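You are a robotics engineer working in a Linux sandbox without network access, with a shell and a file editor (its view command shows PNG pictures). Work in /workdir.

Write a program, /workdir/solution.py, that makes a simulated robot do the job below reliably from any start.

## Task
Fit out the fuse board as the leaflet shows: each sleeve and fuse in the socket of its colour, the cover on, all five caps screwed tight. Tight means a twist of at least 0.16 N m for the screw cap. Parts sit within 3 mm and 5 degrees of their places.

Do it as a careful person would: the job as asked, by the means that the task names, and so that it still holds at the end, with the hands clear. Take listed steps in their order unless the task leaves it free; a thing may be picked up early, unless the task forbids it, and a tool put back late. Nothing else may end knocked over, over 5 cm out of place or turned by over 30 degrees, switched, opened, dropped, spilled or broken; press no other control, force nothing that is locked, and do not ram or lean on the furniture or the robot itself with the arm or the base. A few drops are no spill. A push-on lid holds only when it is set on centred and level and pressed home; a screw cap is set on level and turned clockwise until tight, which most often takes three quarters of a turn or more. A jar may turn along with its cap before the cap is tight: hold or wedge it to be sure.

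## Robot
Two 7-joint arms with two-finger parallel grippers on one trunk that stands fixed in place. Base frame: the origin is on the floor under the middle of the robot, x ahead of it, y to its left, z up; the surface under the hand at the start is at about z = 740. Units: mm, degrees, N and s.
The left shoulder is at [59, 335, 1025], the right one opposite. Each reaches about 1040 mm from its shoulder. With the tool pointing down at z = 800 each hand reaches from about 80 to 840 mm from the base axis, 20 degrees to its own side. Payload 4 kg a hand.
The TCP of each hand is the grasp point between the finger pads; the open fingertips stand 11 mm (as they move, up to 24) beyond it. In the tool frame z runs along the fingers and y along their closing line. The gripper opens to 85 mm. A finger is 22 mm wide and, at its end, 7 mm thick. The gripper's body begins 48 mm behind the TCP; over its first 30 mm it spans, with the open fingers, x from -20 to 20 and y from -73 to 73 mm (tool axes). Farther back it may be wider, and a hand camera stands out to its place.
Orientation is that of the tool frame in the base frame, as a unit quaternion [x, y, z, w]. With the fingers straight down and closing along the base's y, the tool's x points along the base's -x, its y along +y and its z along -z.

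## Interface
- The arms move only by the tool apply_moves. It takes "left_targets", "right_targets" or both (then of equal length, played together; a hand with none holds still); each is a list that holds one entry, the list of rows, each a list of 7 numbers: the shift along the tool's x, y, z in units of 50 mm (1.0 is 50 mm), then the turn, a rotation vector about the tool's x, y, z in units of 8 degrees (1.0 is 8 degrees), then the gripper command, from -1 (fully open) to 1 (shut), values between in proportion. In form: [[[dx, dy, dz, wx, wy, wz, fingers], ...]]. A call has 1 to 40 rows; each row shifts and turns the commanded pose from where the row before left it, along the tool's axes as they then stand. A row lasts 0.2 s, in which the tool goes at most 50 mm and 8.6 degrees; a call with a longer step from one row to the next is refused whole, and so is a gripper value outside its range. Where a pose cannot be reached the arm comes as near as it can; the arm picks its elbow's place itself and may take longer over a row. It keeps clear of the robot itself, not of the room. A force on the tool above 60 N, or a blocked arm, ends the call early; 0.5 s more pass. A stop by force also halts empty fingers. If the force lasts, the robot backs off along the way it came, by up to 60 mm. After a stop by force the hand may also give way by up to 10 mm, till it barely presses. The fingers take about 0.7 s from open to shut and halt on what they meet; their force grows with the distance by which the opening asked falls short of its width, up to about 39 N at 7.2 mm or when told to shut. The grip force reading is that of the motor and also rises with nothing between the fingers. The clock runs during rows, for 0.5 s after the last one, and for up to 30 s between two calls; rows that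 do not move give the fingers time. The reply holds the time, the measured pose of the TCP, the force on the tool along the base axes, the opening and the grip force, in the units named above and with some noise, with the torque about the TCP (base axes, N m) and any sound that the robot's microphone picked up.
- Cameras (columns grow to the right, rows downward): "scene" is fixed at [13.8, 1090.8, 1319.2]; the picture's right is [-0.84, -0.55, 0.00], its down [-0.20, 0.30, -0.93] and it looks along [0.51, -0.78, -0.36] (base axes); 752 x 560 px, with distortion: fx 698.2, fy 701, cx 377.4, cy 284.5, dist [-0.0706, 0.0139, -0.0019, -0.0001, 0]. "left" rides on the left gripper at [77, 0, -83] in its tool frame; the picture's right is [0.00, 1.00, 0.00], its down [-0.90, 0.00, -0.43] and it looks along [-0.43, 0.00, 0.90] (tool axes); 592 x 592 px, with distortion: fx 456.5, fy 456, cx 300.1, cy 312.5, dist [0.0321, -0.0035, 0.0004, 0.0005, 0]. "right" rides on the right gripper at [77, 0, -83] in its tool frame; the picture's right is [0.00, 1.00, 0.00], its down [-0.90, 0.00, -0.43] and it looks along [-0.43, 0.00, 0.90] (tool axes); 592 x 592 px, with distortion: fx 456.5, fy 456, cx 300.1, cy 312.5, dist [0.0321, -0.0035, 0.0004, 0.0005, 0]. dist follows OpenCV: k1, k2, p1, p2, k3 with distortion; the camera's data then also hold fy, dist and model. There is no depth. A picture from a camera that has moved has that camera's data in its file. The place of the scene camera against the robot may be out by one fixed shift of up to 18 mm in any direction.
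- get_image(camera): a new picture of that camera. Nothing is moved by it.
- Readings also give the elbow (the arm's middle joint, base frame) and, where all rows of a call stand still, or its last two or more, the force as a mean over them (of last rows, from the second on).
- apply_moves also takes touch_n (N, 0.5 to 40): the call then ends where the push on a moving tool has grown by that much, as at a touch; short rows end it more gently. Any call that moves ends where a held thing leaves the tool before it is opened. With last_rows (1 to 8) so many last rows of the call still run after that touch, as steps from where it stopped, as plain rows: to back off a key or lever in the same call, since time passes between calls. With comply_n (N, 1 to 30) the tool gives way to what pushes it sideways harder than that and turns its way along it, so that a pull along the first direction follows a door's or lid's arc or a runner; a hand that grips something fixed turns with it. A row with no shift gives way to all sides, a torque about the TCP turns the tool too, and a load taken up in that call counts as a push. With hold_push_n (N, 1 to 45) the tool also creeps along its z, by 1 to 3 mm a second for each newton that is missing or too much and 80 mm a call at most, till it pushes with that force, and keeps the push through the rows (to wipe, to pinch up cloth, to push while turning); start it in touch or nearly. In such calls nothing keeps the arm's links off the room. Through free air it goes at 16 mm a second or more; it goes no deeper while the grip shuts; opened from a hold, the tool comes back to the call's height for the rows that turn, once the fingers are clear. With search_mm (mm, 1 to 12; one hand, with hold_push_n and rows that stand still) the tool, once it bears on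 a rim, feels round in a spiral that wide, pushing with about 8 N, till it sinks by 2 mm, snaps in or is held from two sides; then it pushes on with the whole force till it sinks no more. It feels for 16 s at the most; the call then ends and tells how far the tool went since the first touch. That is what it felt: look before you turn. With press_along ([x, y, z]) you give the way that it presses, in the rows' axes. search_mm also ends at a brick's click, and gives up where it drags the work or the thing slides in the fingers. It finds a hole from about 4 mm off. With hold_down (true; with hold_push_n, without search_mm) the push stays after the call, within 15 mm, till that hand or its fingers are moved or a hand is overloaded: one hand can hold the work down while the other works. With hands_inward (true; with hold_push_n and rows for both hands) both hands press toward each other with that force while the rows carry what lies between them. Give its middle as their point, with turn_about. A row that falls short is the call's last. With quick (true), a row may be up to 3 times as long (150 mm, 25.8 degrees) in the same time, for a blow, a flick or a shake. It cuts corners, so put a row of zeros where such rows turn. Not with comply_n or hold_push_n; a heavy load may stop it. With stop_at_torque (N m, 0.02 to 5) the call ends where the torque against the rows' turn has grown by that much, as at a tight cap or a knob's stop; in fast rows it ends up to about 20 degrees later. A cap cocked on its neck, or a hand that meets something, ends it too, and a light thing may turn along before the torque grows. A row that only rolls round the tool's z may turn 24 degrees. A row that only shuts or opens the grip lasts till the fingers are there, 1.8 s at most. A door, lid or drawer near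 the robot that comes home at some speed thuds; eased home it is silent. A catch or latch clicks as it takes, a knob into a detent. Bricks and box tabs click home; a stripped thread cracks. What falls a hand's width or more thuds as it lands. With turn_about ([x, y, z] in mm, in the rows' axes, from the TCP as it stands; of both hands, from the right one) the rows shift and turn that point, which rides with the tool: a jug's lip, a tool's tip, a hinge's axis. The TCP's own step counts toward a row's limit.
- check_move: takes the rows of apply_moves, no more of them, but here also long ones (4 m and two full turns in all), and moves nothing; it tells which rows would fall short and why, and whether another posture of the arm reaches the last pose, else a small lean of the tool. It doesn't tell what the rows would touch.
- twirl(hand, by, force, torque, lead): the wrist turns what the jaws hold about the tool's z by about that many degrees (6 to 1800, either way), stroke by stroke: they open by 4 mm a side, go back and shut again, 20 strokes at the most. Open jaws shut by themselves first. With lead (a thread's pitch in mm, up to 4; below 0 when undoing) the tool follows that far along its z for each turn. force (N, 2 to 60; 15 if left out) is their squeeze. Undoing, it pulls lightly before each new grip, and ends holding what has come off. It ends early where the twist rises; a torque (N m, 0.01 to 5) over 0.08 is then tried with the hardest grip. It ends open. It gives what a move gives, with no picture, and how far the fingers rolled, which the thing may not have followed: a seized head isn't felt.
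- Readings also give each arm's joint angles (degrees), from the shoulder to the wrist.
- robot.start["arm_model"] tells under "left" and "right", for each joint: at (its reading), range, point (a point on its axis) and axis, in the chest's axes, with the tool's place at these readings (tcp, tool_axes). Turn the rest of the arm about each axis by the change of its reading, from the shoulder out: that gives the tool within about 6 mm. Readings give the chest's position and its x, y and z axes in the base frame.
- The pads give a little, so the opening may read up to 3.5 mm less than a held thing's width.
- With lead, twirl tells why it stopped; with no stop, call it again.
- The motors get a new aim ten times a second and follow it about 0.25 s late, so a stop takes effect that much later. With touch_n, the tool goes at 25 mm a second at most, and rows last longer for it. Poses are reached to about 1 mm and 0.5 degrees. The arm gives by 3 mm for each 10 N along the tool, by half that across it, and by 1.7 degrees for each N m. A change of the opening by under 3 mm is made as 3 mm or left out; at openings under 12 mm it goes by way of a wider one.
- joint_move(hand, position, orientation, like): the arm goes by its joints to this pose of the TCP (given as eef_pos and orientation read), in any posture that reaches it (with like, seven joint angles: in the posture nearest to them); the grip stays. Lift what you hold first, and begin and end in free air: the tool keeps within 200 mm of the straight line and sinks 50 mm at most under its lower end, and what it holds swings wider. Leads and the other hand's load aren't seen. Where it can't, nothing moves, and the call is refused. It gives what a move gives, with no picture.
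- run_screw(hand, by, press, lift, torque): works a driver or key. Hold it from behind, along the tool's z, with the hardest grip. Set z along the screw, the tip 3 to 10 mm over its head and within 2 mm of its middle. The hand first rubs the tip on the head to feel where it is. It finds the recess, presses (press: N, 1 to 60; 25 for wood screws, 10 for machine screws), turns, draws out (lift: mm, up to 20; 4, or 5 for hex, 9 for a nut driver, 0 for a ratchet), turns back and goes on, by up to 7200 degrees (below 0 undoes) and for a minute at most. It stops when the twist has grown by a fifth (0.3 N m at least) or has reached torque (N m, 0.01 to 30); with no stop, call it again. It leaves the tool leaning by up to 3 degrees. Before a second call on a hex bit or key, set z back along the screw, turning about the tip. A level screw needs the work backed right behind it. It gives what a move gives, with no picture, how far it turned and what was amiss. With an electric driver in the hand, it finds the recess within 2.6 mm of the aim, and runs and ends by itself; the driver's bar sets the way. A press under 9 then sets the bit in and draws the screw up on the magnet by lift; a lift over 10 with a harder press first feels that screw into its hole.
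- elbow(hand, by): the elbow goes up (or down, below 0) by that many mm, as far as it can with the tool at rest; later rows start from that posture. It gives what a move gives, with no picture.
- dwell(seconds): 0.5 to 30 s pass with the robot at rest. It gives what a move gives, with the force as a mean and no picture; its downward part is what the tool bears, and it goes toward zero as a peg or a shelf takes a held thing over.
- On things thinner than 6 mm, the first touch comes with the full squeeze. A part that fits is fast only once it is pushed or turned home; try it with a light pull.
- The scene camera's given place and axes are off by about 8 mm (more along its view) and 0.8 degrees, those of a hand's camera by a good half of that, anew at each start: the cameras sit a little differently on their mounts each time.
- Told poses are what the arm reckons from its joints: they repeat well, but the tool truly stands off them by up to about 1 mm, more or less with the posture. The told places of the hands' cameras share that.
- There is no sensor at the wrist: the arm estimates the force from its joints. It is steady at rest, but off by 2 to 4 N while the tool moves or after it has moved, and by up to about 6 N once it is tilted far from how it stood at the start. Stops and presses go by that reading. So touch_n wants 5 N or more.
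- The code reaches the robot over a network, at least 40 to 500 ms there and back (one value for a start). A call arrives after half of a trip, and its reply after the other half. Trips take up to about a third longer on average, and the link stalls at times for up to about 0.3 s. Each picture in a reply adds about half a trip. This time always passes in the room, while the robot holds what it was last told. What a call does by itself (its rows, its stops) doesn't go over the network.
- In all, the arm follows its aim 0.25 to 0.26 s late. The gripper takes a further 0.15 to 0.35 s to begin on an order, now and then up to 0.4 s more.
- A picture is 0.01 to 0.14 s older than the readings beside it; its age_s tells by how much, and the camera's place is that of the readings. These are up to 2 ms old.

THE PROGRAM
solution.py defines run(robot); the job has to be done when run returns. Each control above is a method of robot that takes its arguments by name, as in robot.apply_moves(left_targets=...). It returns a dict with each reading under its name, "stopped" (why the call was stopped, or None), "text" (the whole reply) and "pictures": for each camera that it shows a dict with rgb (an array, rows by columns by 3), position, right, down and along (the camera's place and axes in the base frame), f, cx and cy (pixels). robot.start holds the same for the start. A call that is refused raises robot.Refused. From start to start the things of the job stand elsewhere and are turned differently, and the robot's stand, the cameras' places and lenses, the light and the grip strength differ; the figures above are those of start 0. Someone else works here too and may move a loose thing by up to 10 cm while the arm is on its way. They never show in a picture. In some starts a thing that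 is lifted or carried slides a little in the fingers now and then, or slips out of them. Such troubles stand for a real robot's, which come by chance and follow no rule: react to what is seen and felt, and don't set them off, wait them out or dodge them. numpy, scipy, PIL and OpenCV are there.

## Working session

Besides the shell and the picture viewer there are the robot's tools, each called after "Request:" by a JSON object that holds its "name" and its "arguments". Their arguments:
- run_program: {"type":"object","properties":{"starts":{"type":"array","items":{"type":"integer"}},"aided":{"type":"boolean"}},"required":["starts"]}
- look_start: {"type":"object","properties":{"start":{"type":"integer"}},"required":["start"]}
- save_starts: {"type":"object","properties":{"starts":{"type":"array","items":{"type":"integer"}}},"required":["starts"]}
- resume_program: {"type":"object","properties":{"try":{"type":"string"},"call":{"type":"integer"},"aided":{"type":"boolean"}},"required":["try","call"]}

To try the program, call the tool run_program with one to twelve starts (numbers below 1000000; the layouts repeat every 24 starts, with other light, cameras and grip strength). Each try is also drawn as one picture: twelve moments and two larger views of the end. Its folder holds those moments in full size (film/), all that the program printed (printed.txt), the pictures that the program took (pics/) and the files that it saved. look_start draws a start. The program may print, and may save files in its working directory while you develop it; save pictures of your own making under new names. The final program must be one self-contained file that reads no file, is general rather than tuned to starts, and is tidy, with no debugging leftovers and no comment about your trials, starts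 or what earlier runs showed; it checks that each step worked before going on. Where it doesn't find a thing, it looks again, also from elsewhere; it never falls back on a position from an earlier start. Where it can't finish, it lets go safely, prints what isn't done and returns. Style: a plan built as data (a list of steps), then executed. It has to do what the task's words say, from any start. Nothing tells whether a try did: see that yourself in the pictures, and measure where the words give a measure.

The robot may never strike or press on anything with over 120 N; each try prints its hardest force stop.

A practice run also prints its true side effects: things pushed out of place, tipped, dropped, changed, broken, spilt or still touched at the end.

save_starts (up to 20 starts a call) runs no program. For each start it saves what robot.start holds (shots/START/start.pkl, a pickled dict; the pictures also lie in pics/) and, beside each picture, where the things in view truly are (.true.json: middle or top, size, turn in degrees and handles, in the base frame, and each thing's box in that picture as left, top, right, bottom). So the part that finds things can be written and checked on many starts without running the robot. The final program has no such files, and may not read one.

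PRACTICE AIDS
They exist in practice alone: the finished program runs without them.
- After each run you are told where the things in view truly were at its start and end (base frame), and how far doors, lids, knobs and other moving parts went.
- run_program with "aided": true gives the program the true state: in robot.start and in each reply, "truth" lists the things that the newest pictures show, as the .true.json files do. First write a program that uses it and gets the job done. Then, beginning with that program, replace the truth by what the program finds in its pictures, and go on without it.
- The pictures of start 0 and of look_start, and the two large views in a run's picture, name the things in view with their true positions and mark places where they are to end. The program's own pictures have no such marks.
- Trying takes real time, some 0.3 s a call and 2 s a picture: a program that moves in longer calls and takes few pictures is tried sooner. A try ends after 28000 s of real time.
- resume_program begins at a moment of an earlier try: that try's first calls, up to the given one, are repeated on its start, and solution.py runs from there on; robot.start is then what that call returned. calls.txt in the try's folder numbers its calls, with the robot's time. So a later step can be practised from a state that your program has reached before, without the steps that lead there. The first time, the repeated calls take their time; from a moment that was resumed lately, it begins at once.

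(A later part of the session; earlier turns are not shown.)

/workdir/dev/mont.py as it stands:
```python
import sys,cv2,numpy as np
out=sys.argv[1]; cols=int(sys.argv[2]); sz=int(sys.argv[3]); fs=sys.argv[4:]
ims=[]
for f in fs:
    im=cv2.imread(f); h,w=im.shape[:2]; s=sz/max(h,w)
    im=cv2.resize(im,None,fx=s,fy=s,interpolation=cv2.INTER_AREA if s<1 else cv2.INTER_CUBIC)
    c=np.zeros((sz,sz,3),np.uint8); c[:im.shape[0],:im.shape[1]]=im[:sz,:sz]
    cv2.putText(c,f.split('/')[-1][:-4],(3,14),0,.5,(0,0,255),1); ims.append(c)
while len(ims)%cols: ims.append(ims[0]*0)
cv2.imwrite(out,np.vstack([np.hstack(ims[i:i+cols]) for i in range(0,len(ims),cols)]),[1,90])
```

View /workdir/view/m.jpg

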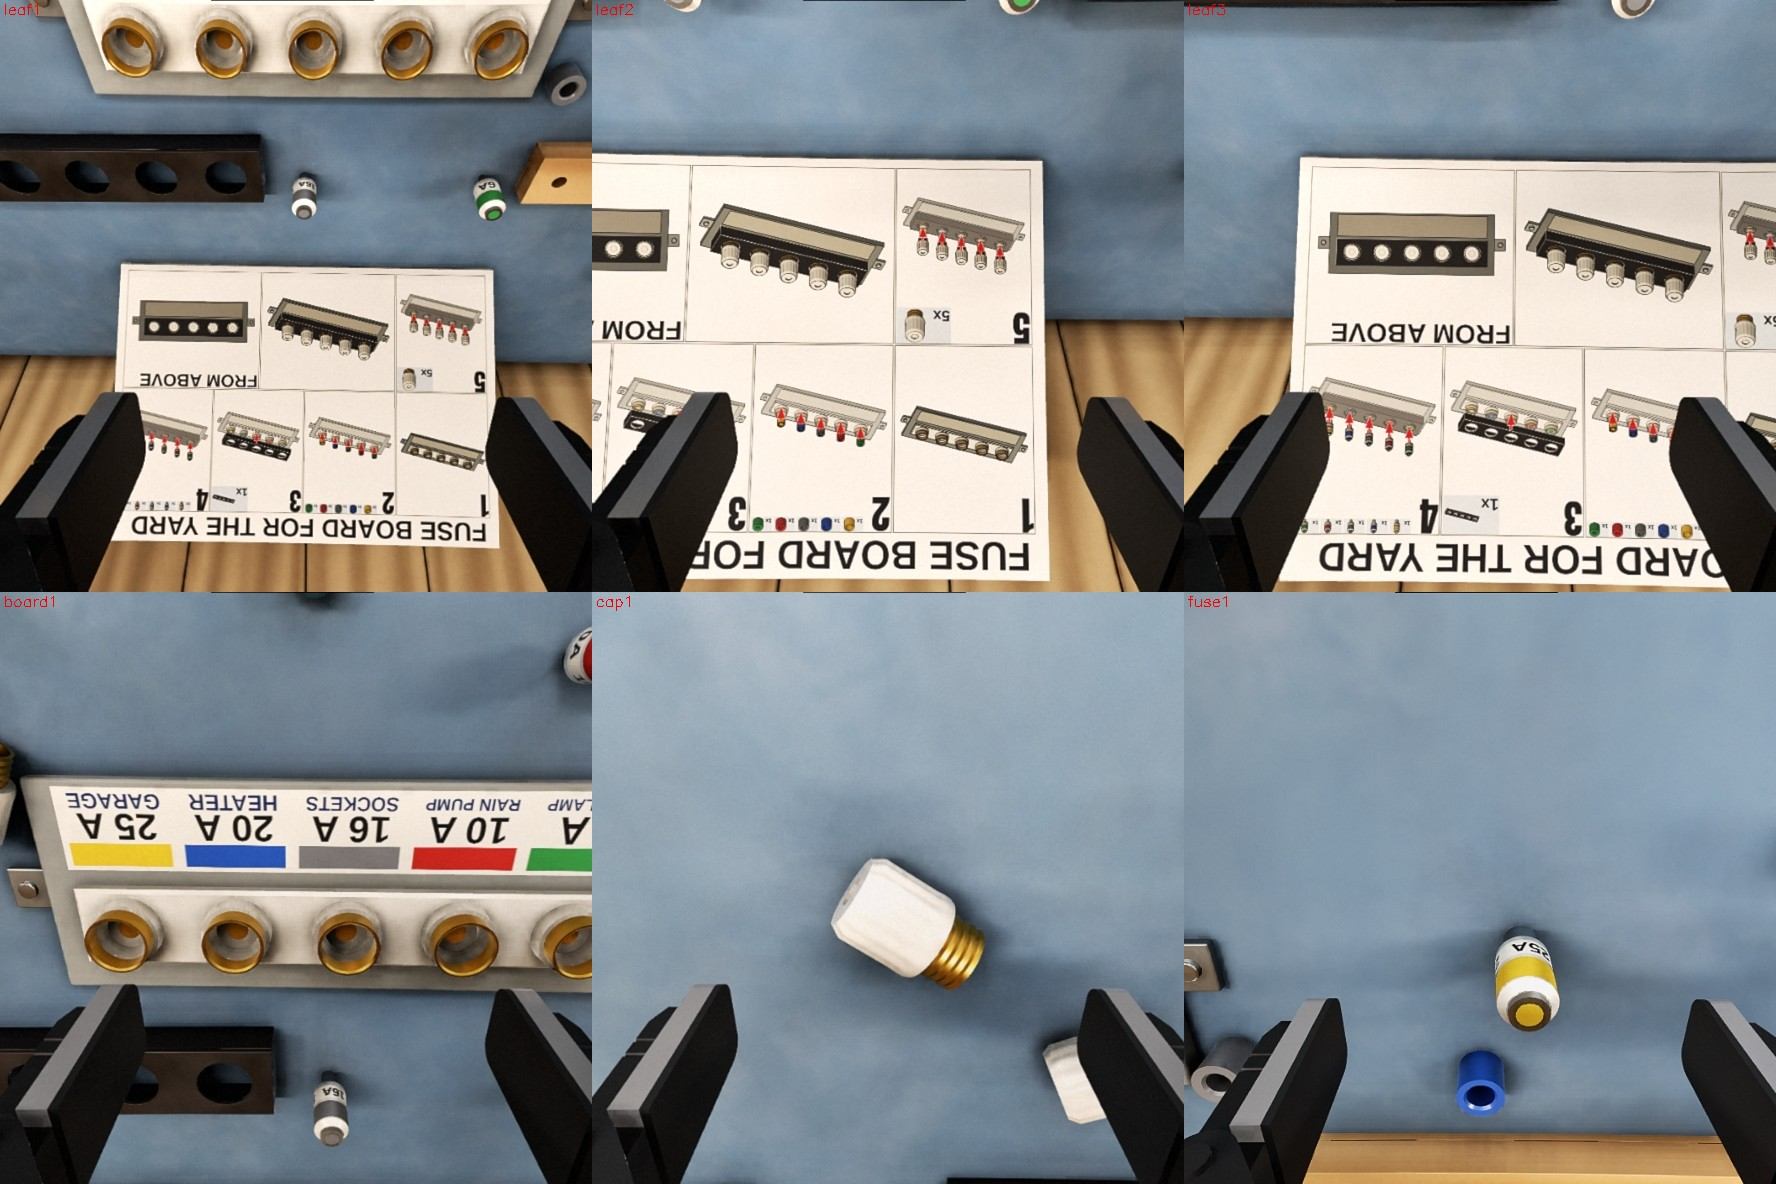

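```bash
mkdir -p /workdir/src /workdir/exp && cd /workdir && cat > src/a_base.py <<'E'
"""Fit out a fuse board: gauge sleeves, cover, fuses and screw caps, in the leaflet's order.

Lengths are in mm and angles in degrees, in the robot's base frame unless said otherwise.
"""
import itertools
from dataclasses import dataclass, field, replace

import cv2
import numpy as np
from scipy import ndimage
from scipy.optimize import least_squares
from scipy.spatial.transform import Rotation

TABLE = 740.0
UP = np.array([0.0, 0.0, 1.0])


class Trouble(Exception):
    """Something did not go as intended; the text says what."""


def turn(vector):
    """The rotation matrix of a rotation vector."""
    return Rotation.from_rotvec(vector, degrees=True).as_matrix()


def turn_vector(matrix):
    return Rotation.from_matrix(matrix).as_rotvec(degrees=True)


def norm(vector):
    return np.linalg.norm(vector, axis=-1)


def unit(vector):
    return vector / np.maximum(norm(vector), 1e-9)[..., None]


def wrap(angle):
    return (angle + 180.0) % 360.0 - 180.0


def heading(angle):
    """The level unit vector that points at this angle."""
    angle = np.radians(angle)
    return np.stack([np.cos(angle), np.sin(angle), 0.0 * angle], -1)


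def bearing(vector):
    return float(np.degrees(np.arctan2(vector[1], vector[0])))


def angle_between(a, b):
    return float(np.degrees(np.arccos(np.clip(a @ b, -1.0, 1.0))))


E
cat > src/b_arm.py <<'E'
# ---------------------------------------------------------------------------------- arms

SHOULDER = {"left": np.array([59.0, 335.0, 1025.0]), "right": np.array([59.0, -335.0, 1025.0])}
ELBOW_UP = [0, 20, 0, 100, 0, 40, 0]
OPEN = 85.0


@dataclass
class Pose:
    """A tool pose whose closing line is level.

    At tilt 0 the fingers point down and the camera stands out toward yaw; a positive tilt
    swings the fingers toward yaw.
    """
    pos: np.ndarray
    yaw: float
    tilt: float = 0.0

    @property
    def rot(self):
        cy, sy = np.cos(np.radians(self.yaw)), np.sin(np.radians(self.yaw))
        ct, st = np.cos(np.radians(self.tilt)), np.sin(np.radians(self.tilt))
        return np.array([[cy * ct, sy, cy * st], [sy * ct, -cy, sy * st], [st, 0.0, -ct]])

    @staticmethod
    def of(pos, rot):
        return Pose(np.array(pos, float), bearing([-rot[1, 1], rot[0, 1]]), bearing([-rot[2, 2], rot[2, 0]]))

    def moved(self, shift):
        return replace(self, pos=self.pos + shift)

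    def at_height(self, z):
        return replace(self, pos=np.array([self.pos[0], self.pos[1], z]))


def wrist_roll(side, pose):
    """How far the tool is turned away from the direction in which the arm reaches out."""
    return wrap(pose.yaw - bearing(pose.pos - SHOULDER[side]))


def poses_between(side, start, end, step, twist=8.0):
    """Poses on the straight way to end; the wrist turns the way round that its range allows."""
    swing = wrap(bearing(end.pos - SHOULDER[side]) - bearing(start.pos - SHOULDER[side]))
    yaw = wrist_roll(side, end) - wrist_roll(side, start) + swing
    tilt, shift = end.tilt - start.tilt, end.pos - start.pos
    count = max(1, int(np.ceil(max(norm(shift) / step, np.hypot(yaw, tilt) / twist))))
    return [Pose(start.pos + shift * s, start.yaw + yaw * s, start.tilt + tilt * s)
            for s in np.arange(1, count + 1) / count]


class Hand:
    """One arm: its readings, the pose it was last told, and its moves."""

    def __init__(self, robot, side):
        self.robot, self.side = robot, side
        self.opening = OPEN
        self.mount = np.zeros(6)
        self.take(robot.start)

    def take(self, reply, aim=None):
        """Note the readings. The aim counts as the commanded pose only if the arm got there."""
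        self.reply = reply
        self.pos = np.array(reply[self.side + "_eef_pos"], float)
        self.rot = Rotation.from_quat(reply[self.side + "_orientation"]).as_matrix()
        self.width = reply[self.side + "_grip_width"]
        self.force = np.array(reply[self.side + "_force"], float)
        arrived = aim and norm(aim[0] - self.pos) < 3.0 and norm(turn_vector(aim[1].T @ self.rot)) < 1.5
        self.aim = aim if arrived else (self.pos, self.rot)

    @property
    def pose(self):
        return Pose.of(self.pos, self.rot)

    def rows(self, poses):
        pos, rot = self.aim
        fingers = float(np.clip(1.0 - self.opening / 42.5, -1.0, 1.0))
        rows = []
        for pose in poses:
            shift, spin = rot.T @ (pose.pos - pos), turn_vector(rot.T @ pose.rot)
            rows.append([*(shift / 50.0).tolist(), *(spin / 8.0).tolist(), fingers])
            pos, rot = pose.pos, pose.rot
        return rows

    def play(self, poses, **options):
        """Go through these poses, one a row. Gives the reason if the move was stopped."""
        for first in range(0, len(poses), 40):
            part = poses[first:first + 40]
            reply = self.robot.apply_moves(**{self.side + "_targets": [self.rows(part)]}, **options)
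            self.take(reply, None if reply["stopped"] else (part[-1].pos, part[-1].rot))
            if reply["stopped"]:
                return reply["stopped"]
        return None

    def track(self, waypoints, step):
        poses = [Pose.of(*self.aim)]
        for waypoint in waypoints:
            poses += poses_between(self.side, poses[-1], waypoint, step, min(8.0, step))
        return poses[1:]

    def move(self, *waypoints, step=40.0, rest=2, **options):
        poses = self.track(waypoints, step)
        return self.play(poses + poses[-1:] * rest, **options)

    def grip(self, opening, rest=1):
        self.opening = opening
        self.play([Pose.of(*self.aim)] * (1 + rest))

    def reposture(self, pose):
        """Go to the pose by the joints, ending with the elbow up and the wrist unwound."""
        quaternion = Rotation.from_matrix(pose.rot).as_quat().tolist()
        reply = self.robot.joint_move(hand=self.side, position=pose.pos.tolist(), orientation=quaternion,
                                      like=ELBOW_UP)
        self.take(reply, (pose.pos, pose.rot))


E
cat > dev/build.py <<'E'
import sys,glob
# usage: build.py [exp file] [letters]   -> solution.py
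exp=sys.argv[1] if len(sys.argv)>1 and sys.argv[1]!='-' else None
letters=sys.argv[2] if len(sys.argv)>2 else None
t=''.join(open(f).read() for f in sorted(glob.glob('/workdir/src/*.py')) if letters is None or f.split('/')[-1][0] in letters)
if exp: t+='\n'+open('/workdir/exp/common.py').read()+'\n'+open(exp).read()
open('/workdir/solution.py','w').write(t.rstrip('\n')+'\n'); compile(t,'solution.py','exec'); print('built',t.count('\n'),'lines')
E
cat > exp/common.py <<'E'
import pickle
np.set_printoptions(precision=1,suppress=True,linewidth=200)
def A(*v): return np.array(v,float)
def snap(h,name,who=None):
    r=h.robot.get_image(camera=h.side); r['read']={k:v for k,v in h.reply.items() if k not in('pictures','truth')}; r['hand']=h.side
    pickle.dump(r,open(name+'.pkl','wb')); cv2.imwrite(name+'.png',r['pictures'][h.side]['rgb'][...,::-1])
    if who and 'truth' in r:
        for t in things(r):
            if who in t['name'] and norm(A(*t['centre'])[:2]-h.pos[:2])<60: print('   ',name,t['name'],t['centre'],'tilt',t['tilt'],'yaw',t['yaw'],t['foot_top_z'])
    return r
def things(r):
    t=r['truth']
    return t['things'] if isinstance(t,dict) and 'things' in t else t
def say(h,*a): print(*a,h.pos,'ang',A(h.pose.yaw,h.pose.tilt),'F',h.force,'w',h.width,h.reply['stopped'] and h.reply['stopped'][:60])
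def tipz(w): return 11+0.95*(np.sqrt(57.15**2-(max(w,21)/2-4.9)**2)-43)
E
cat > exp/e1.py <<'E'
def run(robot):
    R=Hand(robot,'right'); L=Hand(robot,'left')
    R.reposture(Pose(A(350,-500,1040),0,25)); L.reposture(Pose(A(350,500,1040),0,25))
    h=R; S=A(649,-29.4,0); z=759-6+24.1
    h.opening=40
    h.move(Pose(A(481,-51,860),0),Pose(A(481,-51,800),0)); snap(h,'pre','green')
    h.move(Pose(A(481,-51,z),0),step=10); say(h,'down')
    h.grip(0); say(h,'shut'); snap(h,'shut','green')
    h.move(Pose(A(481,-51,860),0),Pose(S+[0,0,860],0),Pose(S+[0,0,z+42],0)); say(h,'hover'); snap(h,'hover','green')
    for d in [(0,0),(1,0),(2,0),(-1,0),(-2,0),(0,1),(0,2),(0,-1),(0,-2),(0,0)]:
        p=S+[*d,0]
        h.move(Pose(p+[0,0,z+42],0),step=10); h.move(Pose(p+[0,0,z+30],0),step=4); a=h.pos-p
        h.move(Pose(p+[0,0,z+12],0),step=2,touch_n=6,rest=0); print(d,'start',a[:2],'end',(h.pos-p)[:2],'bottom',round(h.pos[2]-z+740,1),'F',h.force,h.width,bool(h.reply['stopped']))
        if d!=(0,0): h.move(h.pose.moved(UP*15),step=5,rest=0)
    snap(h,'in','green')
    h.grip(30); say(h,'open'); snap(h,'rel','green')
    h.move(h.pose.moved(UP*40)); snap(h,'seated','green')
    h.grip(0); h.move(Pose(S+[0,0,790],0),step=2,touch_n=6,rest=0); say(h,'press'); print(h.reply['text'])
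    h.move(h.pose.moved(UP*40)); h.grip(85); snap(h,'pressed','green')
E
python3 dev/build.py exp/e1.py ab
```

```text
built 207 lines
```

Request:
{"name": "run_program", "arguments": {"starts": [0], "aided": true}}

```text
start 0: the program ran to its end; ended at 102 s after 57 calls; force stops 0; side effects: none; picture: runs/008_start0/film.png
truly, at the start (base frame, mm): fuse cover middle [759.0, -223.0, 752.0], turned -89.0 degrees; green gauge sleeve middle [481.0, -51.0, 749.0], turned 137.0 degrees; six amp fuse middle [771.0, 126.0, 765.0], turned 173.0 degrees; red gauge sleeve middle [574.0, 411.0, 749.0], turned -102.0 degrees; ten amp fuse middle [515.0, 66.0, 765.0], turned -32.0 degrees; grey gauge sleeve middle [681.0, 154.0, 749.0], turned 119.0 degrees; sixteen amp fuse middle [772.0, -35.0, 765.0], turned 137.0 degrees; blue gauge sleeve middle [690.0, 270.0, 749.0], turned -72.0 degrees; twenty amp fuse middle [443.0, 80.0, 765.0], turned -103.0 degrees; yellow gauge sleeve middle [898.0, 311.0, 749.0], turned 99.0 degrees; twenty-five amp fuse middle [618.0, 286.0, 765.0], turned -104.0 degrees; screw cap middle [567.0, -400.0, 757.0], turned -168.0 degrees; screw cap middle [450.0, -233.0, 757.0], turned 156.0 degrees; screw cap middle [636.0, -310.0, 757.0], turned -111.0 degrees; screw cap middle [575.0, -214.0, 757.0], turned -71.0 degrees; screw cap middle [757.0, -502.0, 757.0], turned -119.0 degrees
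truly, at the end (base frame, mm): fuse cover middle [759.0, -223.0, 752.0], turned -89.0 degrees; green gauge sleeve middle [649.0, -29.0, 766.0], turned 141.0 degrees; six amp fuse middle [771.0, 126.0, 765.0], turned 173.0 degrees; red gauge sleeve middle [574.0, 411.0, 749.0], turned -102.0 degrees; ten amp fuse middle [515.0, 66.0, 765.0], turned -32.0 degrees; grey gauge sleeve middle [681.0, 154.0, 749.0], turned 119.0 degrees; sixteen amp fuse middle [772.0, -35.0, 765.0], turned 137.0 degrees; blue gauge sleeve middle [690.0, 270.0, 749.0], turned -72.0 degrees; twenty amp fuse middle [443.0, 80.0, 765.0], turned -103.0 degrees; yellow gauge sleeve middle [898.0, 311.0, 749.0], turned 99.0 degrees; twenty-five amp fuse middle [618.0, 286.0, 765.0], turned -104.0 degrees; screw cap middle [567.0, -400.0, 757.0], turned -168.0 degrees; screw cap middle [450.0, -233.0, 757.0], turned 156.0 degrees; screw cap middle [636.0, -310.0, 757.0], turned -111.0 degrees; screw cap middle [575.0, -214.0, 757.0], turned -71.0 degrees; leaflet middle [991.0, -32.0, 873.0], turned -90.0 degrees
reen gauge sleeve [481.0, -51.0, 750.0] tilt 1 yaw 137.0 [740.0, 760.0]
hover [649.  -29.7 819.4] ang [-0.1 -0.1] F [0.2 2.5 0.9] w 21.6 None
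    hover green gauge sleeve [649.0, -30.0, 791.0] tilt 1 yaw 137.0 [781.0, 801.0]
(0, 0) start [-0.2 -0.8] end [ 0.1 -0.2] bottom 762.7 F [0.3 2.4 0.1] 21.6 True
(1, 0) start [-0.5 -0.4] end [-0.6  0.4] bottom 762.7 F [-0.5  1.5 -0.4] 21.6 True
(2, 0) start [ 0.3 -0.3] end [-0.7 -0.3] bottom 765.1 F [-2.2  2.3 -2.1] 21.6 True
(-1, 0) start [ 1.8 -0.4] end [ 0.7 -0.5] bottom 762.6 F [-1.4  2.3  0.6] 21.6 True
(-2, 0) start [ 0.3 -0.3] end [0.9 0. ] bottom 762.9 F [-1.4  0.3 -0.4] 21.6 True
(0, 1) start [-0.6  0. ] end [-0.9 -0.4] bottom 762.8 F [-0.1  1.8  0.5] 21.6 True
(0, 2) start [-0.2  0.6] end [-0.2 -1.2] bottom 763.5 F [-1.4  0.5 -0.1] 21.6 True
(0, -1) start [0.5 1.5] end [0.4 1.6] bottom 763.8 F [-1.   0.4  0.3] 21.6 True
(0, -2) start [0.  0.3] end [-0.1  1.3] bottom 762.8 F [-0.4  1.9 -0.7] 21.6 True
(0, 0) start [-0.2 -1.1] end [-0.3 -0.5] bottom 763.0 F [-0.2  0.4  0.1] 21.6 True
    in green gauge sleeve [649.0, -30.0, 772.0] tilt 2 yaw 139.0 [762.0, 782.0]
open [649.8 -31.1 800. ] ang [ 0.1 -0.3] F [-0.6  1.  -0.8] w 30.4 None
    rel green gauge sleeve [649.0, -29.0, 766.0] tilt 0 yaw 141.0 [757.0, 776.0]
    seated green gauge sleeve [649.0, -29.0, 766.0] tilt 0 yaw 141.0 [757.0, 776.0]
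press [650.6 -30.  799.4] ang [ 0.1 -0.3] F [-0.3  1.   1.5] w 0.0 stopped in row 25 (right hand): the force on the tool change
time: 98.6
left_eef_pos: [349.8, 500.1, 1039.6]
left_orientation: [0.976, -0.002, 0.217, 0.0]
left_force: [-1.0, 0.1, -0.1]
left_torque: [-0.14, -0.23, 0.03]
left_grip_width: 85.1
left_grip_force: 0.1
left_joint angles: [6.6, -13.4, 43.7, 121.8, -8.0, 48.1, 42.5]
left_elbow: [-31.9, 348.1, 1434.8]
right_eef_pos: [650.6, -30.0, 799.4]
right_orientation: [1.0, 0.001, -0.003, -0.002]
right_force: [-0.3, 1.0, 1.5]
right_torque: [-0.2, -0.02, -0.1]
right_grip_width: 0.0
right_grip_force: 29.0
right_joint angles: [28.1, 61.8, 3.9, 49.5, -4.0, 69.1, -24.6]
right_elbow: [390.0, -159.9, 1223.1]
right joints allow a turn about the tool's z of: [170.0, -220.0]
chest position: [-0.0, -0.1, 1024.9]
chest axes: [[1.0, 0.0, 0.0], [0.0, 1.0, 0.0], [0.0, 0.0, 1.0]]
stopped in row 25 (right hand): the force on the tool changed by as much as was asked; the commanded pose now lies on the row's line, as far along as the tool got
    pressed green gauge sleeve [649.0, -29.0, 766.0] tilt 0 yaw 141.0 [757.0, 776.0]
```

```bash
cd /workdir && head -5 runs/008_start0/printed.txt; python3 dev/mont.py view/m.jpg 3 592 runs/008_start0/{pre,shut,hover,in,seated,pressed}.png
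```

```text
    pre green gauge sleeve [481.0, -51.0, 749.0] tilt 0 yaw 137.0 [740.0, 759.0]
down [480.9 -51.  777.2] ang [-0.2  0.3] F [-0.3  1.  -0.5] w 40.5 None
shut [481.1 -51.  777.9] ang [-0.2  0.3] F [0.  0.7 0.6] w 21.6 None
    shut green gauge sleeve [481.0, -51.0, 750.0] tilt 1 yaw 137.0 [740.0, 760.0]
hover [649.  -29.7 819.4] ang [-0.1 -0.1] F [0.2 2.5 0.9] w 21.6 None
```

View /workdir/view/m.jpg

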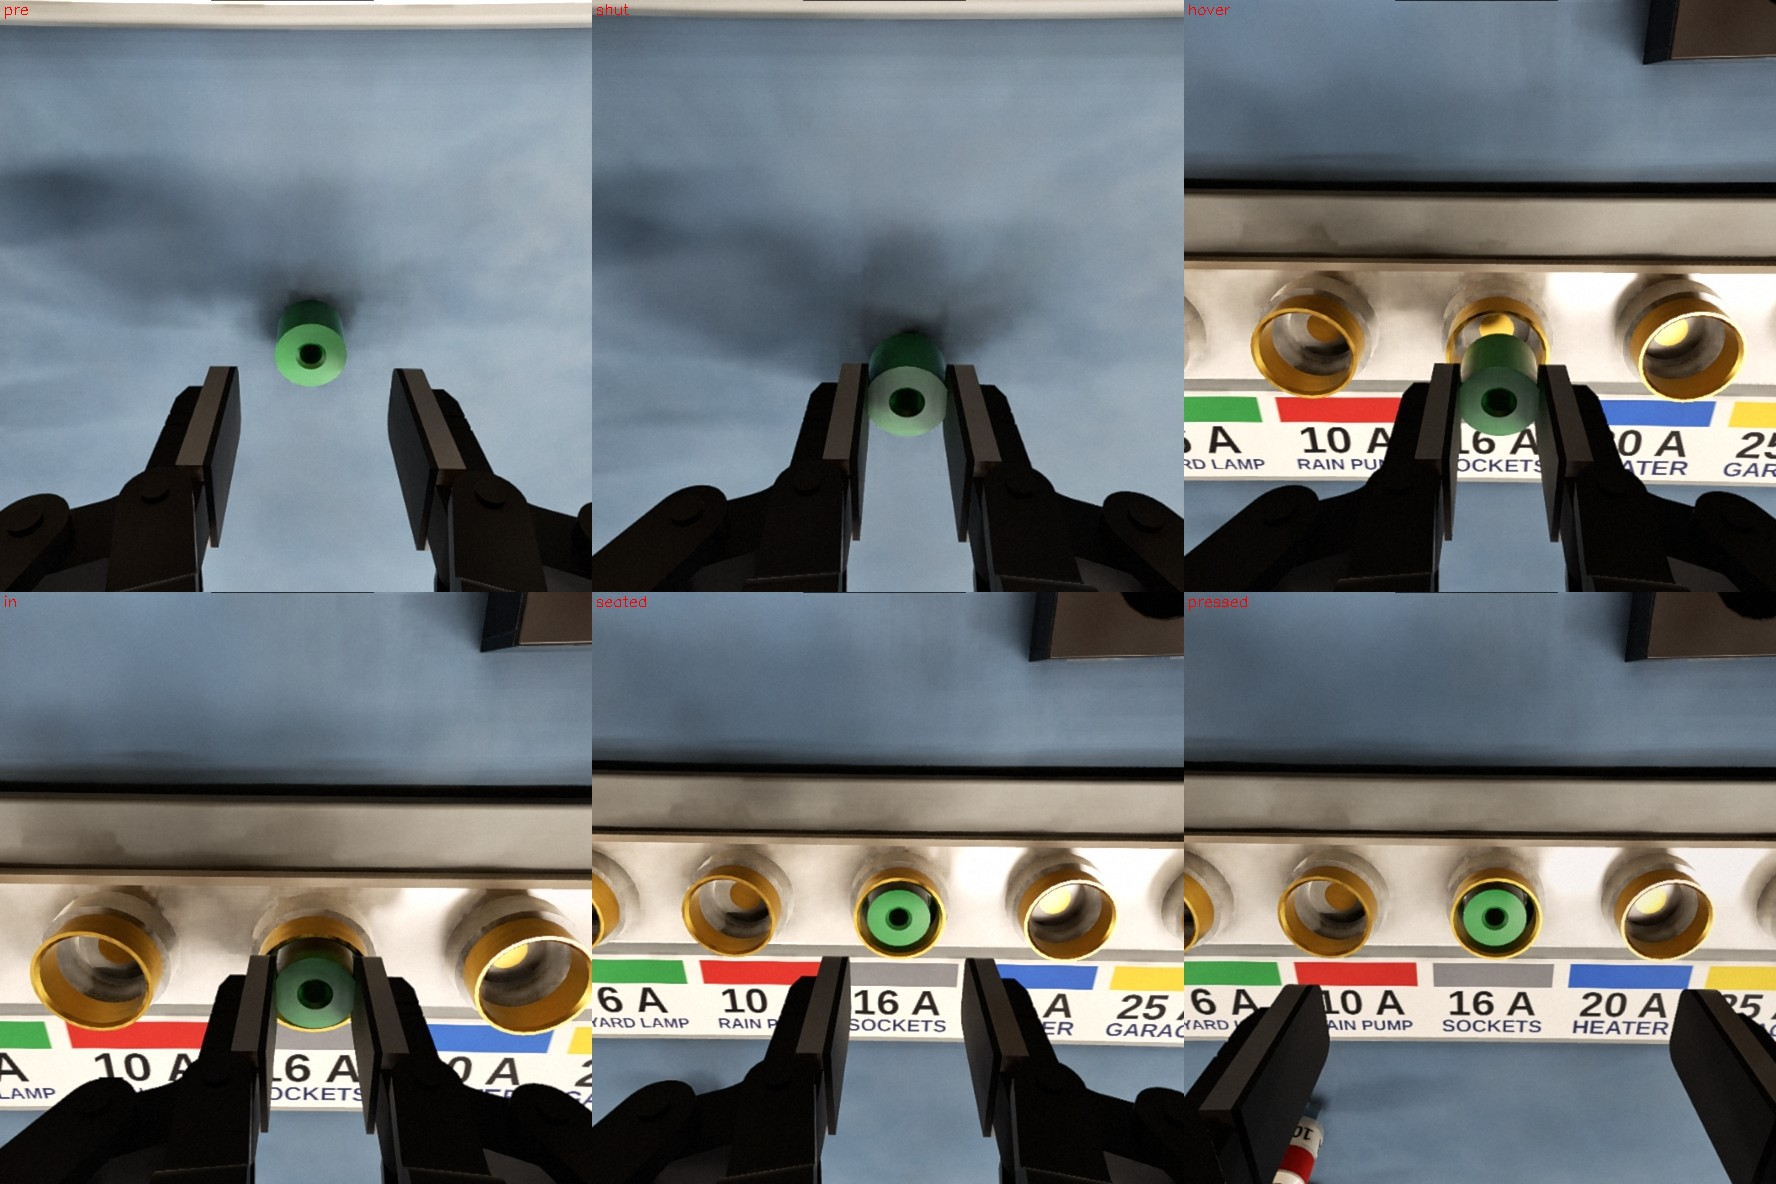

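```bash
cd /workdir
cat > exp/e2.py <<'E'
def J(h): print('   joints',A(*h.reply[h.side+'_joint angles']))
def run(robot):
    R=Hand(robot,'right'); L=Hand(robot,'left')
    R.reposture(Pose(A(350,-500,1040),0,25)); L.reposture(Pose(A(350,500,1040),0,25))
    h=L; S=A(649,30.6,0); z=759-6+24.1
    h.opening=40
    h.move(Pose(A(574,411,860),0),Pose(A(574,411,800),0)); h.move(Pose(A(574,411,z),0),step=10); h.grip(0)
    h.move(Pose(A(574,411,880),0),Pose(S+[0,0,880],0),Pose(S+[0,0,z+42],0)); h.move(Pose(S+[0,0,z+12],0),step=2,touch_n=6,rest=0); say(h,'sleeve in')
    h.grip(30); h.move(h.pose.moved(UP*80),Pose(A(350,500,1040),0,25))
    h=R; h.opening=75; z=764-16+20.2; C=A(759,-223,0); M=A(649,-29.4,0)
    h.move(Pose(C+[0,0,860],91),Pose(C+[0,0,820],91)); snap(h,'cov_pre','cover'); h.move(Pose(C+[0,0,z],91),step=10); h.grip(0); say(h,'cover shut'); J(h); snap(h,'cov_shut','cover')
    h.move(Pose(C+[0,0,880],91),step=20);h.move(Pose(M+[0,0,880],90),Pose(M+[0,0,z+45],90)); snap(h,'cov_hover','cover')
    h.move(Pose(M+[0,0,z],90),step=2,touch_n=6,rest=0); say(h,'cover in'); print('bottom',h.pos[2]-z+740); snap(h,'cov_in','cover')
    h.grip(70); h.move(h.pose.moved(UP*80)); snap(h,'cov_done','cover'); h.move(Pose(A(350,-500,1040),0,25))
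    h=L; h.opening=45; F=A(515,66,0); z=790-24+24.1
    h.move(Pose(F+[0,0,900],0),Pose(F+[0,0,840],0)); snap(h,'fuse_pre','ten'); h.move(Pose(F+[0,0,z],0),step=10); h.grip(0); say(h,'fuse shut'); snap(h,'fuse_shut','ten')
    h.move(Pose(F+[0,0,880],0),Pose(S+[0,0,880],0),Pose(S+[0,0,z+42],0)); snap(h,'fuse_hover','ten')
    for d in [(1.5,0),(-1.5,0),(0,1.5),(0,-1.5),(3,0),(0,3),(0,0)]:
        p=S+[*d,0]
        h.move(Pose(p+[0,0,z+42],0),step=10); a=h.pos-p
        h.move(Pose(p+[0,0,z+10],0),step=2,touch_n=6,rest=0); print(d,'start',a[:2],'end',(h.pos-p)[:2],'bottom',round(h.pos[2]-z+740,1),'F',h.force,h.width,bool(h.reply['stopped']))
        if d!=(0,0): h.move(h.pose.moved(UP*15),step=5,rest=0)
    snap(h,'fuse_in','ten'); h.grip(35); h.move(h.pose.moved(UP*60)); snap(h,'fuse_done','ten'); h.move(Pose(A(350,500,1040),0,25))
    h=R; h.opening=55; a=heading(246.); G=A(450,-233,757)+8*a; g=11
    P=Pose(G,246,-25); P=P.moved(-g*P.rot[:,2])
    h.move(P.at_height(900),P.at_height(830)); J(h); snap(h,'cap_pre','cap'); h.move(P,step=10); h.grip(0); say(h,'cap shut'); snap(h,'cap_shut','cap')
    Q=Pose(S+[0,0,776+33],30,65); Q=Q.moved(-g*Q.rot[:,2])
    h.move(P.at_height(930)); h.move(replace(P.at_height(930),yaw=15,tilt=0)); J(h); h.move(Q.at_height(930)); J(h); h.move(Q.moved(UP*38)); say(h,'cap hover'); J(h); snap(h,'cap_hover','cap')
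    h.move(Q.moved(-UP*10),step=2,touch_n=6,rest=0); say(h,'cap on'); print('bottom',h.pos[2]-Q.pos[2]+776); snap(h,'cap_on','cap')
    h.grip(50); snap(h,'cap_rel','cap'); h.move(h.pose.moved(UP*100)); h.move(Pose(S+[0,0,900],30)); J(h); snap(h,'cap_look','cap')
    h.move(Pose(S+[0,0,824-22+23.2],30),step=10); say(h,'ready')
E
python3 dev/build.py exp/e2.py ab
```

```text
built 219 lines
```

Request:
{"name": "run_program", "arguments": {"starts": [0], "aided": true}}

```text
start 0: the program ran to its end; ended at 156 s after 73 calls; force stops 0; side effects: none; picture: runs/009_start0/film.png
truly, at the start (base frame, mm): fuse cover middle [759.0, -223.0, 752.0], turned -89.0 degrees; green gauge sleeve middle [481.0, -51.0, 749.0], turned 137.0 degrees; six amp fuse middle [771.0, 126.0, 765.0], turned 173.0 degrees; red gauge sleeve middle [574.0, 411.0, 749.0], turned -102.0 degrees; ten amp fuse middle [515.0, 66.0, 765.0], turned -32.0 degrees; grey gauge sleeve middle [681.0, 154.0, 749.0], turned 119.0 degrees; sixteen amp fuse middle [772.0, -35.0, 765.0], turned 137.0 degrees; blue gauge sleeve middle [690.0, 270.0, 749.0], turned -72.0 degrees; twenty amp fuse middle [443.0, 80.0, 765.0], turned -103.0 degrees; yellow gauge sleeve middle [898.0, 311.0, 749.0], turned 99.0 degrees; twenty-five amp fuse middle [618.0, 286.0, 765.0], turned -104.0 degrees; screw cap middle [567.0, -400.0, 757.0], turned -168.0 degrees; screw cap middle [450.0, -233.0, 757.0], turned 156.0 degrees; screw cap middle [636.0, -310.0, 757.0], turned -111.0 degrees; screw cap middle [575.0, -214.0, 757.0], turned -71.0 degrees; screw cap middle [757.0, -502.0, 757.0], turned -119.0 degrees
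truly, at the end (base frame, mm): fuse cover middle [649.0, -29.0, 762.0], turned -90.0 degrees; green gauge sleeve middle [481.0, -51.0, 749.0], turned 137.0 degrees; six amp fuse middle [771.0, 126.0, 765.0], turned 173.0 degrees; red gauge sleeve middle [648.0, 30.0, 766.0], turned -104.0 degrees; ten amp fuse middle [648.0, 30.0, 786.0], turned -32.0 degrees; grey gauge sleeve middle [681.0, 154.0, 749.0], turned 119.0 degrees; sixteen amp fuse middle [810.0, -36.0, 751.0], turned 81.0 degrees; blue gauge sleeve middle [690.0, 270.0, 749.0], turned -72.0 degrees; twenty amp fuse middle [443.0, 80.0, 765.0], turned -103.0 degrees; yellow gauge sleeve middle [898.0, 311.0, 749.0], turned 99.0 degrees; twenty-five amp fuse middle [618.0, 286.0, 765.0], turned -104.0 degrees; screw cap middle [567.0, -400.0, 757.0], turned -168.0 degrees; screw cap middle [720.0, -16.0, 757.0], turned 123.0 degrees; screw cap middle [636.0, -310.0, 757.0], turned -111.0 degrees; screw cap middle [575.0, -214.0, 757.0], turned -71.0 degrees; fuse holder middle [760.0, 285.0, 751.0], turned -90.0 degrees
] tilt 0 yaw -89.0 [740.0, 764.0]
    cov_hover fuse cover [647.0, -29.0, 796.0] tilt 0 yaw -90.0 [783.0, 808.0]
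cover in [649.4 -30.1 776.5] ang [90.2 -0.2] F [-0.6  0.4 -0.3] w 53.9 stopped in row 20 (right hand): the force on the tool change
bottom 748.3
    cov_in fuse cover [649.0, -29.0, 762.0] tilt 0 yaw -90.0 [750.0, 774.0]
    cov_done fuse cover [649.0, -29.0, 762.0] tilt 0 yaw -90.0 [750.0, 774.0]
    fuse_pre ten amp fuse [515.0, 66.0, 765.0] tilt 0 yaw -32.0 [740.0, 790.0]
fuse shut [516.1  66.4 790.6] ang [0.1 0.1] F [-1.1 -0.9  0.8] w 20.9 None
    fuse_shut ten amp fuse [515.0, 66.0, 765.0] tilt 1 yaw -32.0 [740.0, 790.0]
    fuse_hover ten amp fuse [649.0, 32.0, 807.0] tilt 1 yaw -32.0 [782.0, 833.0]
(1.5, 0) start [1.3 1.1] end [1.9 0.7] bottom 776.4 F [-0.7 -1.5  2.9] 20.9 True
(-1.5, 0) start [-1.   0.4] end [0.2 0.3] bottom 761.6 F [0.  1.  1.1] 20.9 True
(0, 1.5) start [-0.9  0. ] end [-0.5  0.1] bottom 761.7 F [-0.2 -1.   0.8] 20.9 True
(0, -1.5) start [-0.4  0. ] end [-0.1  0.4] bottom 761.5 F [-0.9 -1.3  2.3] 20.9 True
(3, 0) start [-0.5 -0.3] end [-0.6 -0.8] bottom 761.6 F [-0.1 -1.3  1.9] 20.9 True
(0, 3) start [0.1 0.4] end [0.5 0. ] bottom 776.6 F [ 0.3 -1.4  1.8] 20.9 True
(0, 0) start [-0.5  0.3] end [-0.1  0.2] bottom 761.7 F [-0.7 -1.2  0.9] 20.9 True
    fuse_in ten amp fuse [647.0, 31.0, 786.0] tilt 1 yaw -33.0 [761.0, 811.0]
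    fuse_done ten amp fuse [647.0, 31.0, 786.0] tilt 0 yaw -33.0 [761.0, 811.0]
   joints [ -6.8  28.5  -1.  126.6 -56.3  28.3 -56.9]
    cap_pre screw cap [450.0, -233.0, 757.0] tilt 90 yaw 156.0 [740.0, 774.0]
cap shut [ 445.2 -245.2  766.9] ang [-113.9  -25.2] F [0.1 0.5 3. ] w 45.1 None
    cap_shut screw cap [455.0, -231.0, 757.0] tilt 90 yaw 115.0 [736.0, 778.0]
   joints [  3.1  19.8 -12.2 106.3   5.2  54.2  -2.5]
   joints [ 43.2  40.4  15.4 116.1   4.5 -40.6 -12.8]
cap hover [640.5  26.  850.8] ang [30.2 64.9] F [ 4.5 -2.5 -1.3] w 45.1 None
   joints [ 42.4  51.8  14.2 115.8   1.9 -51.4 -12.6]
    cap_hover screw cap [647.0, 35.0, 834.0] tilt 40 yaw -139.0 [801.0, 867.0]
cap on [640.4  26.7 845.8] ang [30.1 65.3] F [ 3.9 -3.3  1.3] w 45.1 stopped in row 6 (right hand): the force on the tool changed
bottom 808.1511991208523
    cap_on screw cap [647.0, 36.0, 829.0] tilt 40 yaw -139.0 [796.0, 862.0]
    cap_rel screw cap [645.0, 37.0, 829.0] tilt 42 yaw -139.0 [796.0, 862.0]
   joints [30.2 64.2 -6.3 25.8  6.  90.6 -3. ]
ready [648.3  29.9 825. ] ang [30.  -0.4] F [-1.   2.1 -0.1] w 49.5 None
```

```bash
cd /workdir && d=$(ls -d runs/*_start0 | tail -1); head -32 $d/printed.txt; tail -3 $d/calls.txt; python3 dev/mont.py view/m.jpg 4 444 $d/{cov_pre,cov_hover,cov_done,fuse_shut,fuse_hover,fuse_done,cap_pre,cap_shut,cap_hover,cap_on,cap_rel,cap_look}.png
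```

```text
sleeve in [648.4  30.3 800.4] ang [0.1 0. ] F [-0.6  2.2  0.6] w 21.1 stopped in row 13 (left hand): the force on the tool changed
    cov_pre fuse cover [759.0, -223.0, 752.0] tilt 0 yaw -89.0 [740.0, 764.0]
cover shut [ 757.7 -223.7  766.6] ang [90.9 -0.2] F [-0.1  2.1 -0.8] w 53.9 None
   joints [ 14.8  72.9  26.   32.4 -25.2  77.7  90. ]
    cov_shut fuse cover [757.0, -223.0, 752.0] tilt 0 yaw -89.0 [740.0, 764.0]
    cov_hover fuse cover [647.0, -29.0, 796.0] tilt 0 yaw -90.0 [783.0, 808.0]
cover in [649.4 -30.1 776.5] ang [90.2 -0.2] F [-0.6  0.4 -0.3] w 53.9 stopped in row 20 (right hand): the force on the tool change
bottom 748.3
    cov_in fuse cover [649.0, -29.0, 762.0] tilt 0 yaw -90.0 [750.0, 774.0]
    cov_done fuse cover [649.0, -29.0, 762.0] tilt 0 yaw -90.0 [750.0, 774.0]
    fuse_pre ten amp fuse [515.0, 66.0, 765.0] tilt 0 yaw -32.0 [740.0, 790.0]
fuse shut [516.1  66.4 790.6] ang [0.1 0.1] F [-1.1 -0.9  0.8] w 20.9 None
    fuse_shut ten amp fuse [515.0, 66.0, 765.0] tilt 1 yaw -32.0 [740.0, 790.0]
    fuse_hover ten amp fuse [649.0, 32.0, 807.0] tilt 1 yaw -32.0 [782.0, 833.0]
(1.5, 0) start [1.3 1.1] end [1.9 0.7] bottom 776.4 F [-0.7 -1.5  2.9] 20.9 True
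(-1.5, 0) start [-1.   0.4] end [0.2 0.3] bottom 761.6 F [0.  1.  1.1] 20.9 True
(0, 1.5) start [-0.9  0. ] end [-0.5  0.1] bottom 761.7 F [-0.2 -1.   0.8] 20.9 True
(0, -1.5) start [-0.4  0. ] end [-0.1  0.4] bottom 761.5 F [-0.9 -1.3  2.3] 20.9 True
(3, 0) start [-0.5 -0.3] end [-0.6 -0.8] bottom 761.6 F [-0.1 -1.3  1.9] 20.9 True
(0, 3) start [0.1 0.4] end [0.5 0. ] bottom 776.6 F [ 0.3 -1.4  1.8] 20.9 True
(0, 0) start [-0.5  0.3] end [-0.1  0.2] bottom 761.7 F [-0.7 -1.2  0.9] 20.9 True
    fuse_in ten amp fuse [647.0, 31.0, 786.0] tilt 1 yaw -33.0 [761.0, 811.0]
    fuse_done ten amp fuse [647.0, 31.0, 786.0] tilt 0 yaw -33.0 [761.0, 811.0]
   joints [ -6.8  28.5  -1.  126.6 -56.3  28.3 -56.9]
    cap_pre screw cap [450.0, -233.0, 757.0] tilt 90 yaw 156.0 [740.0, 774.0]
cap shut [ 445.2 -245.2  766.9] ang [-113.9  -25.2] F [0.1 0.5 3. ] w 45.1 None
    cap_shut screw cap [455.0, -231.0, 757.0] tilt 90 yaw 115.0 [736.0, 778.0]
   joints [  3.1  19.8 -12.2 106.3   5.2  54.2  -2.5]
   joints [ 43.2  40.4  15.4 116.1   4.5 -40.6 -12.8]
cap hover [640.5  26.  850.8] ang [30.2 64.9] F [ 4.5 -2.5 -1.3] w 45.1 None
   joints [ 42.4  51.8  14.2 115.8   1.9 -51.4 -12.6]
    cap_hover screw cap [647.0, 35.0, 834.0] tilt 40 yaw -139.0 [801.0, 867.0]
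71 152.7 s apply_moves
72 152.9 s get_image
73 155.8 s apply_moves
```

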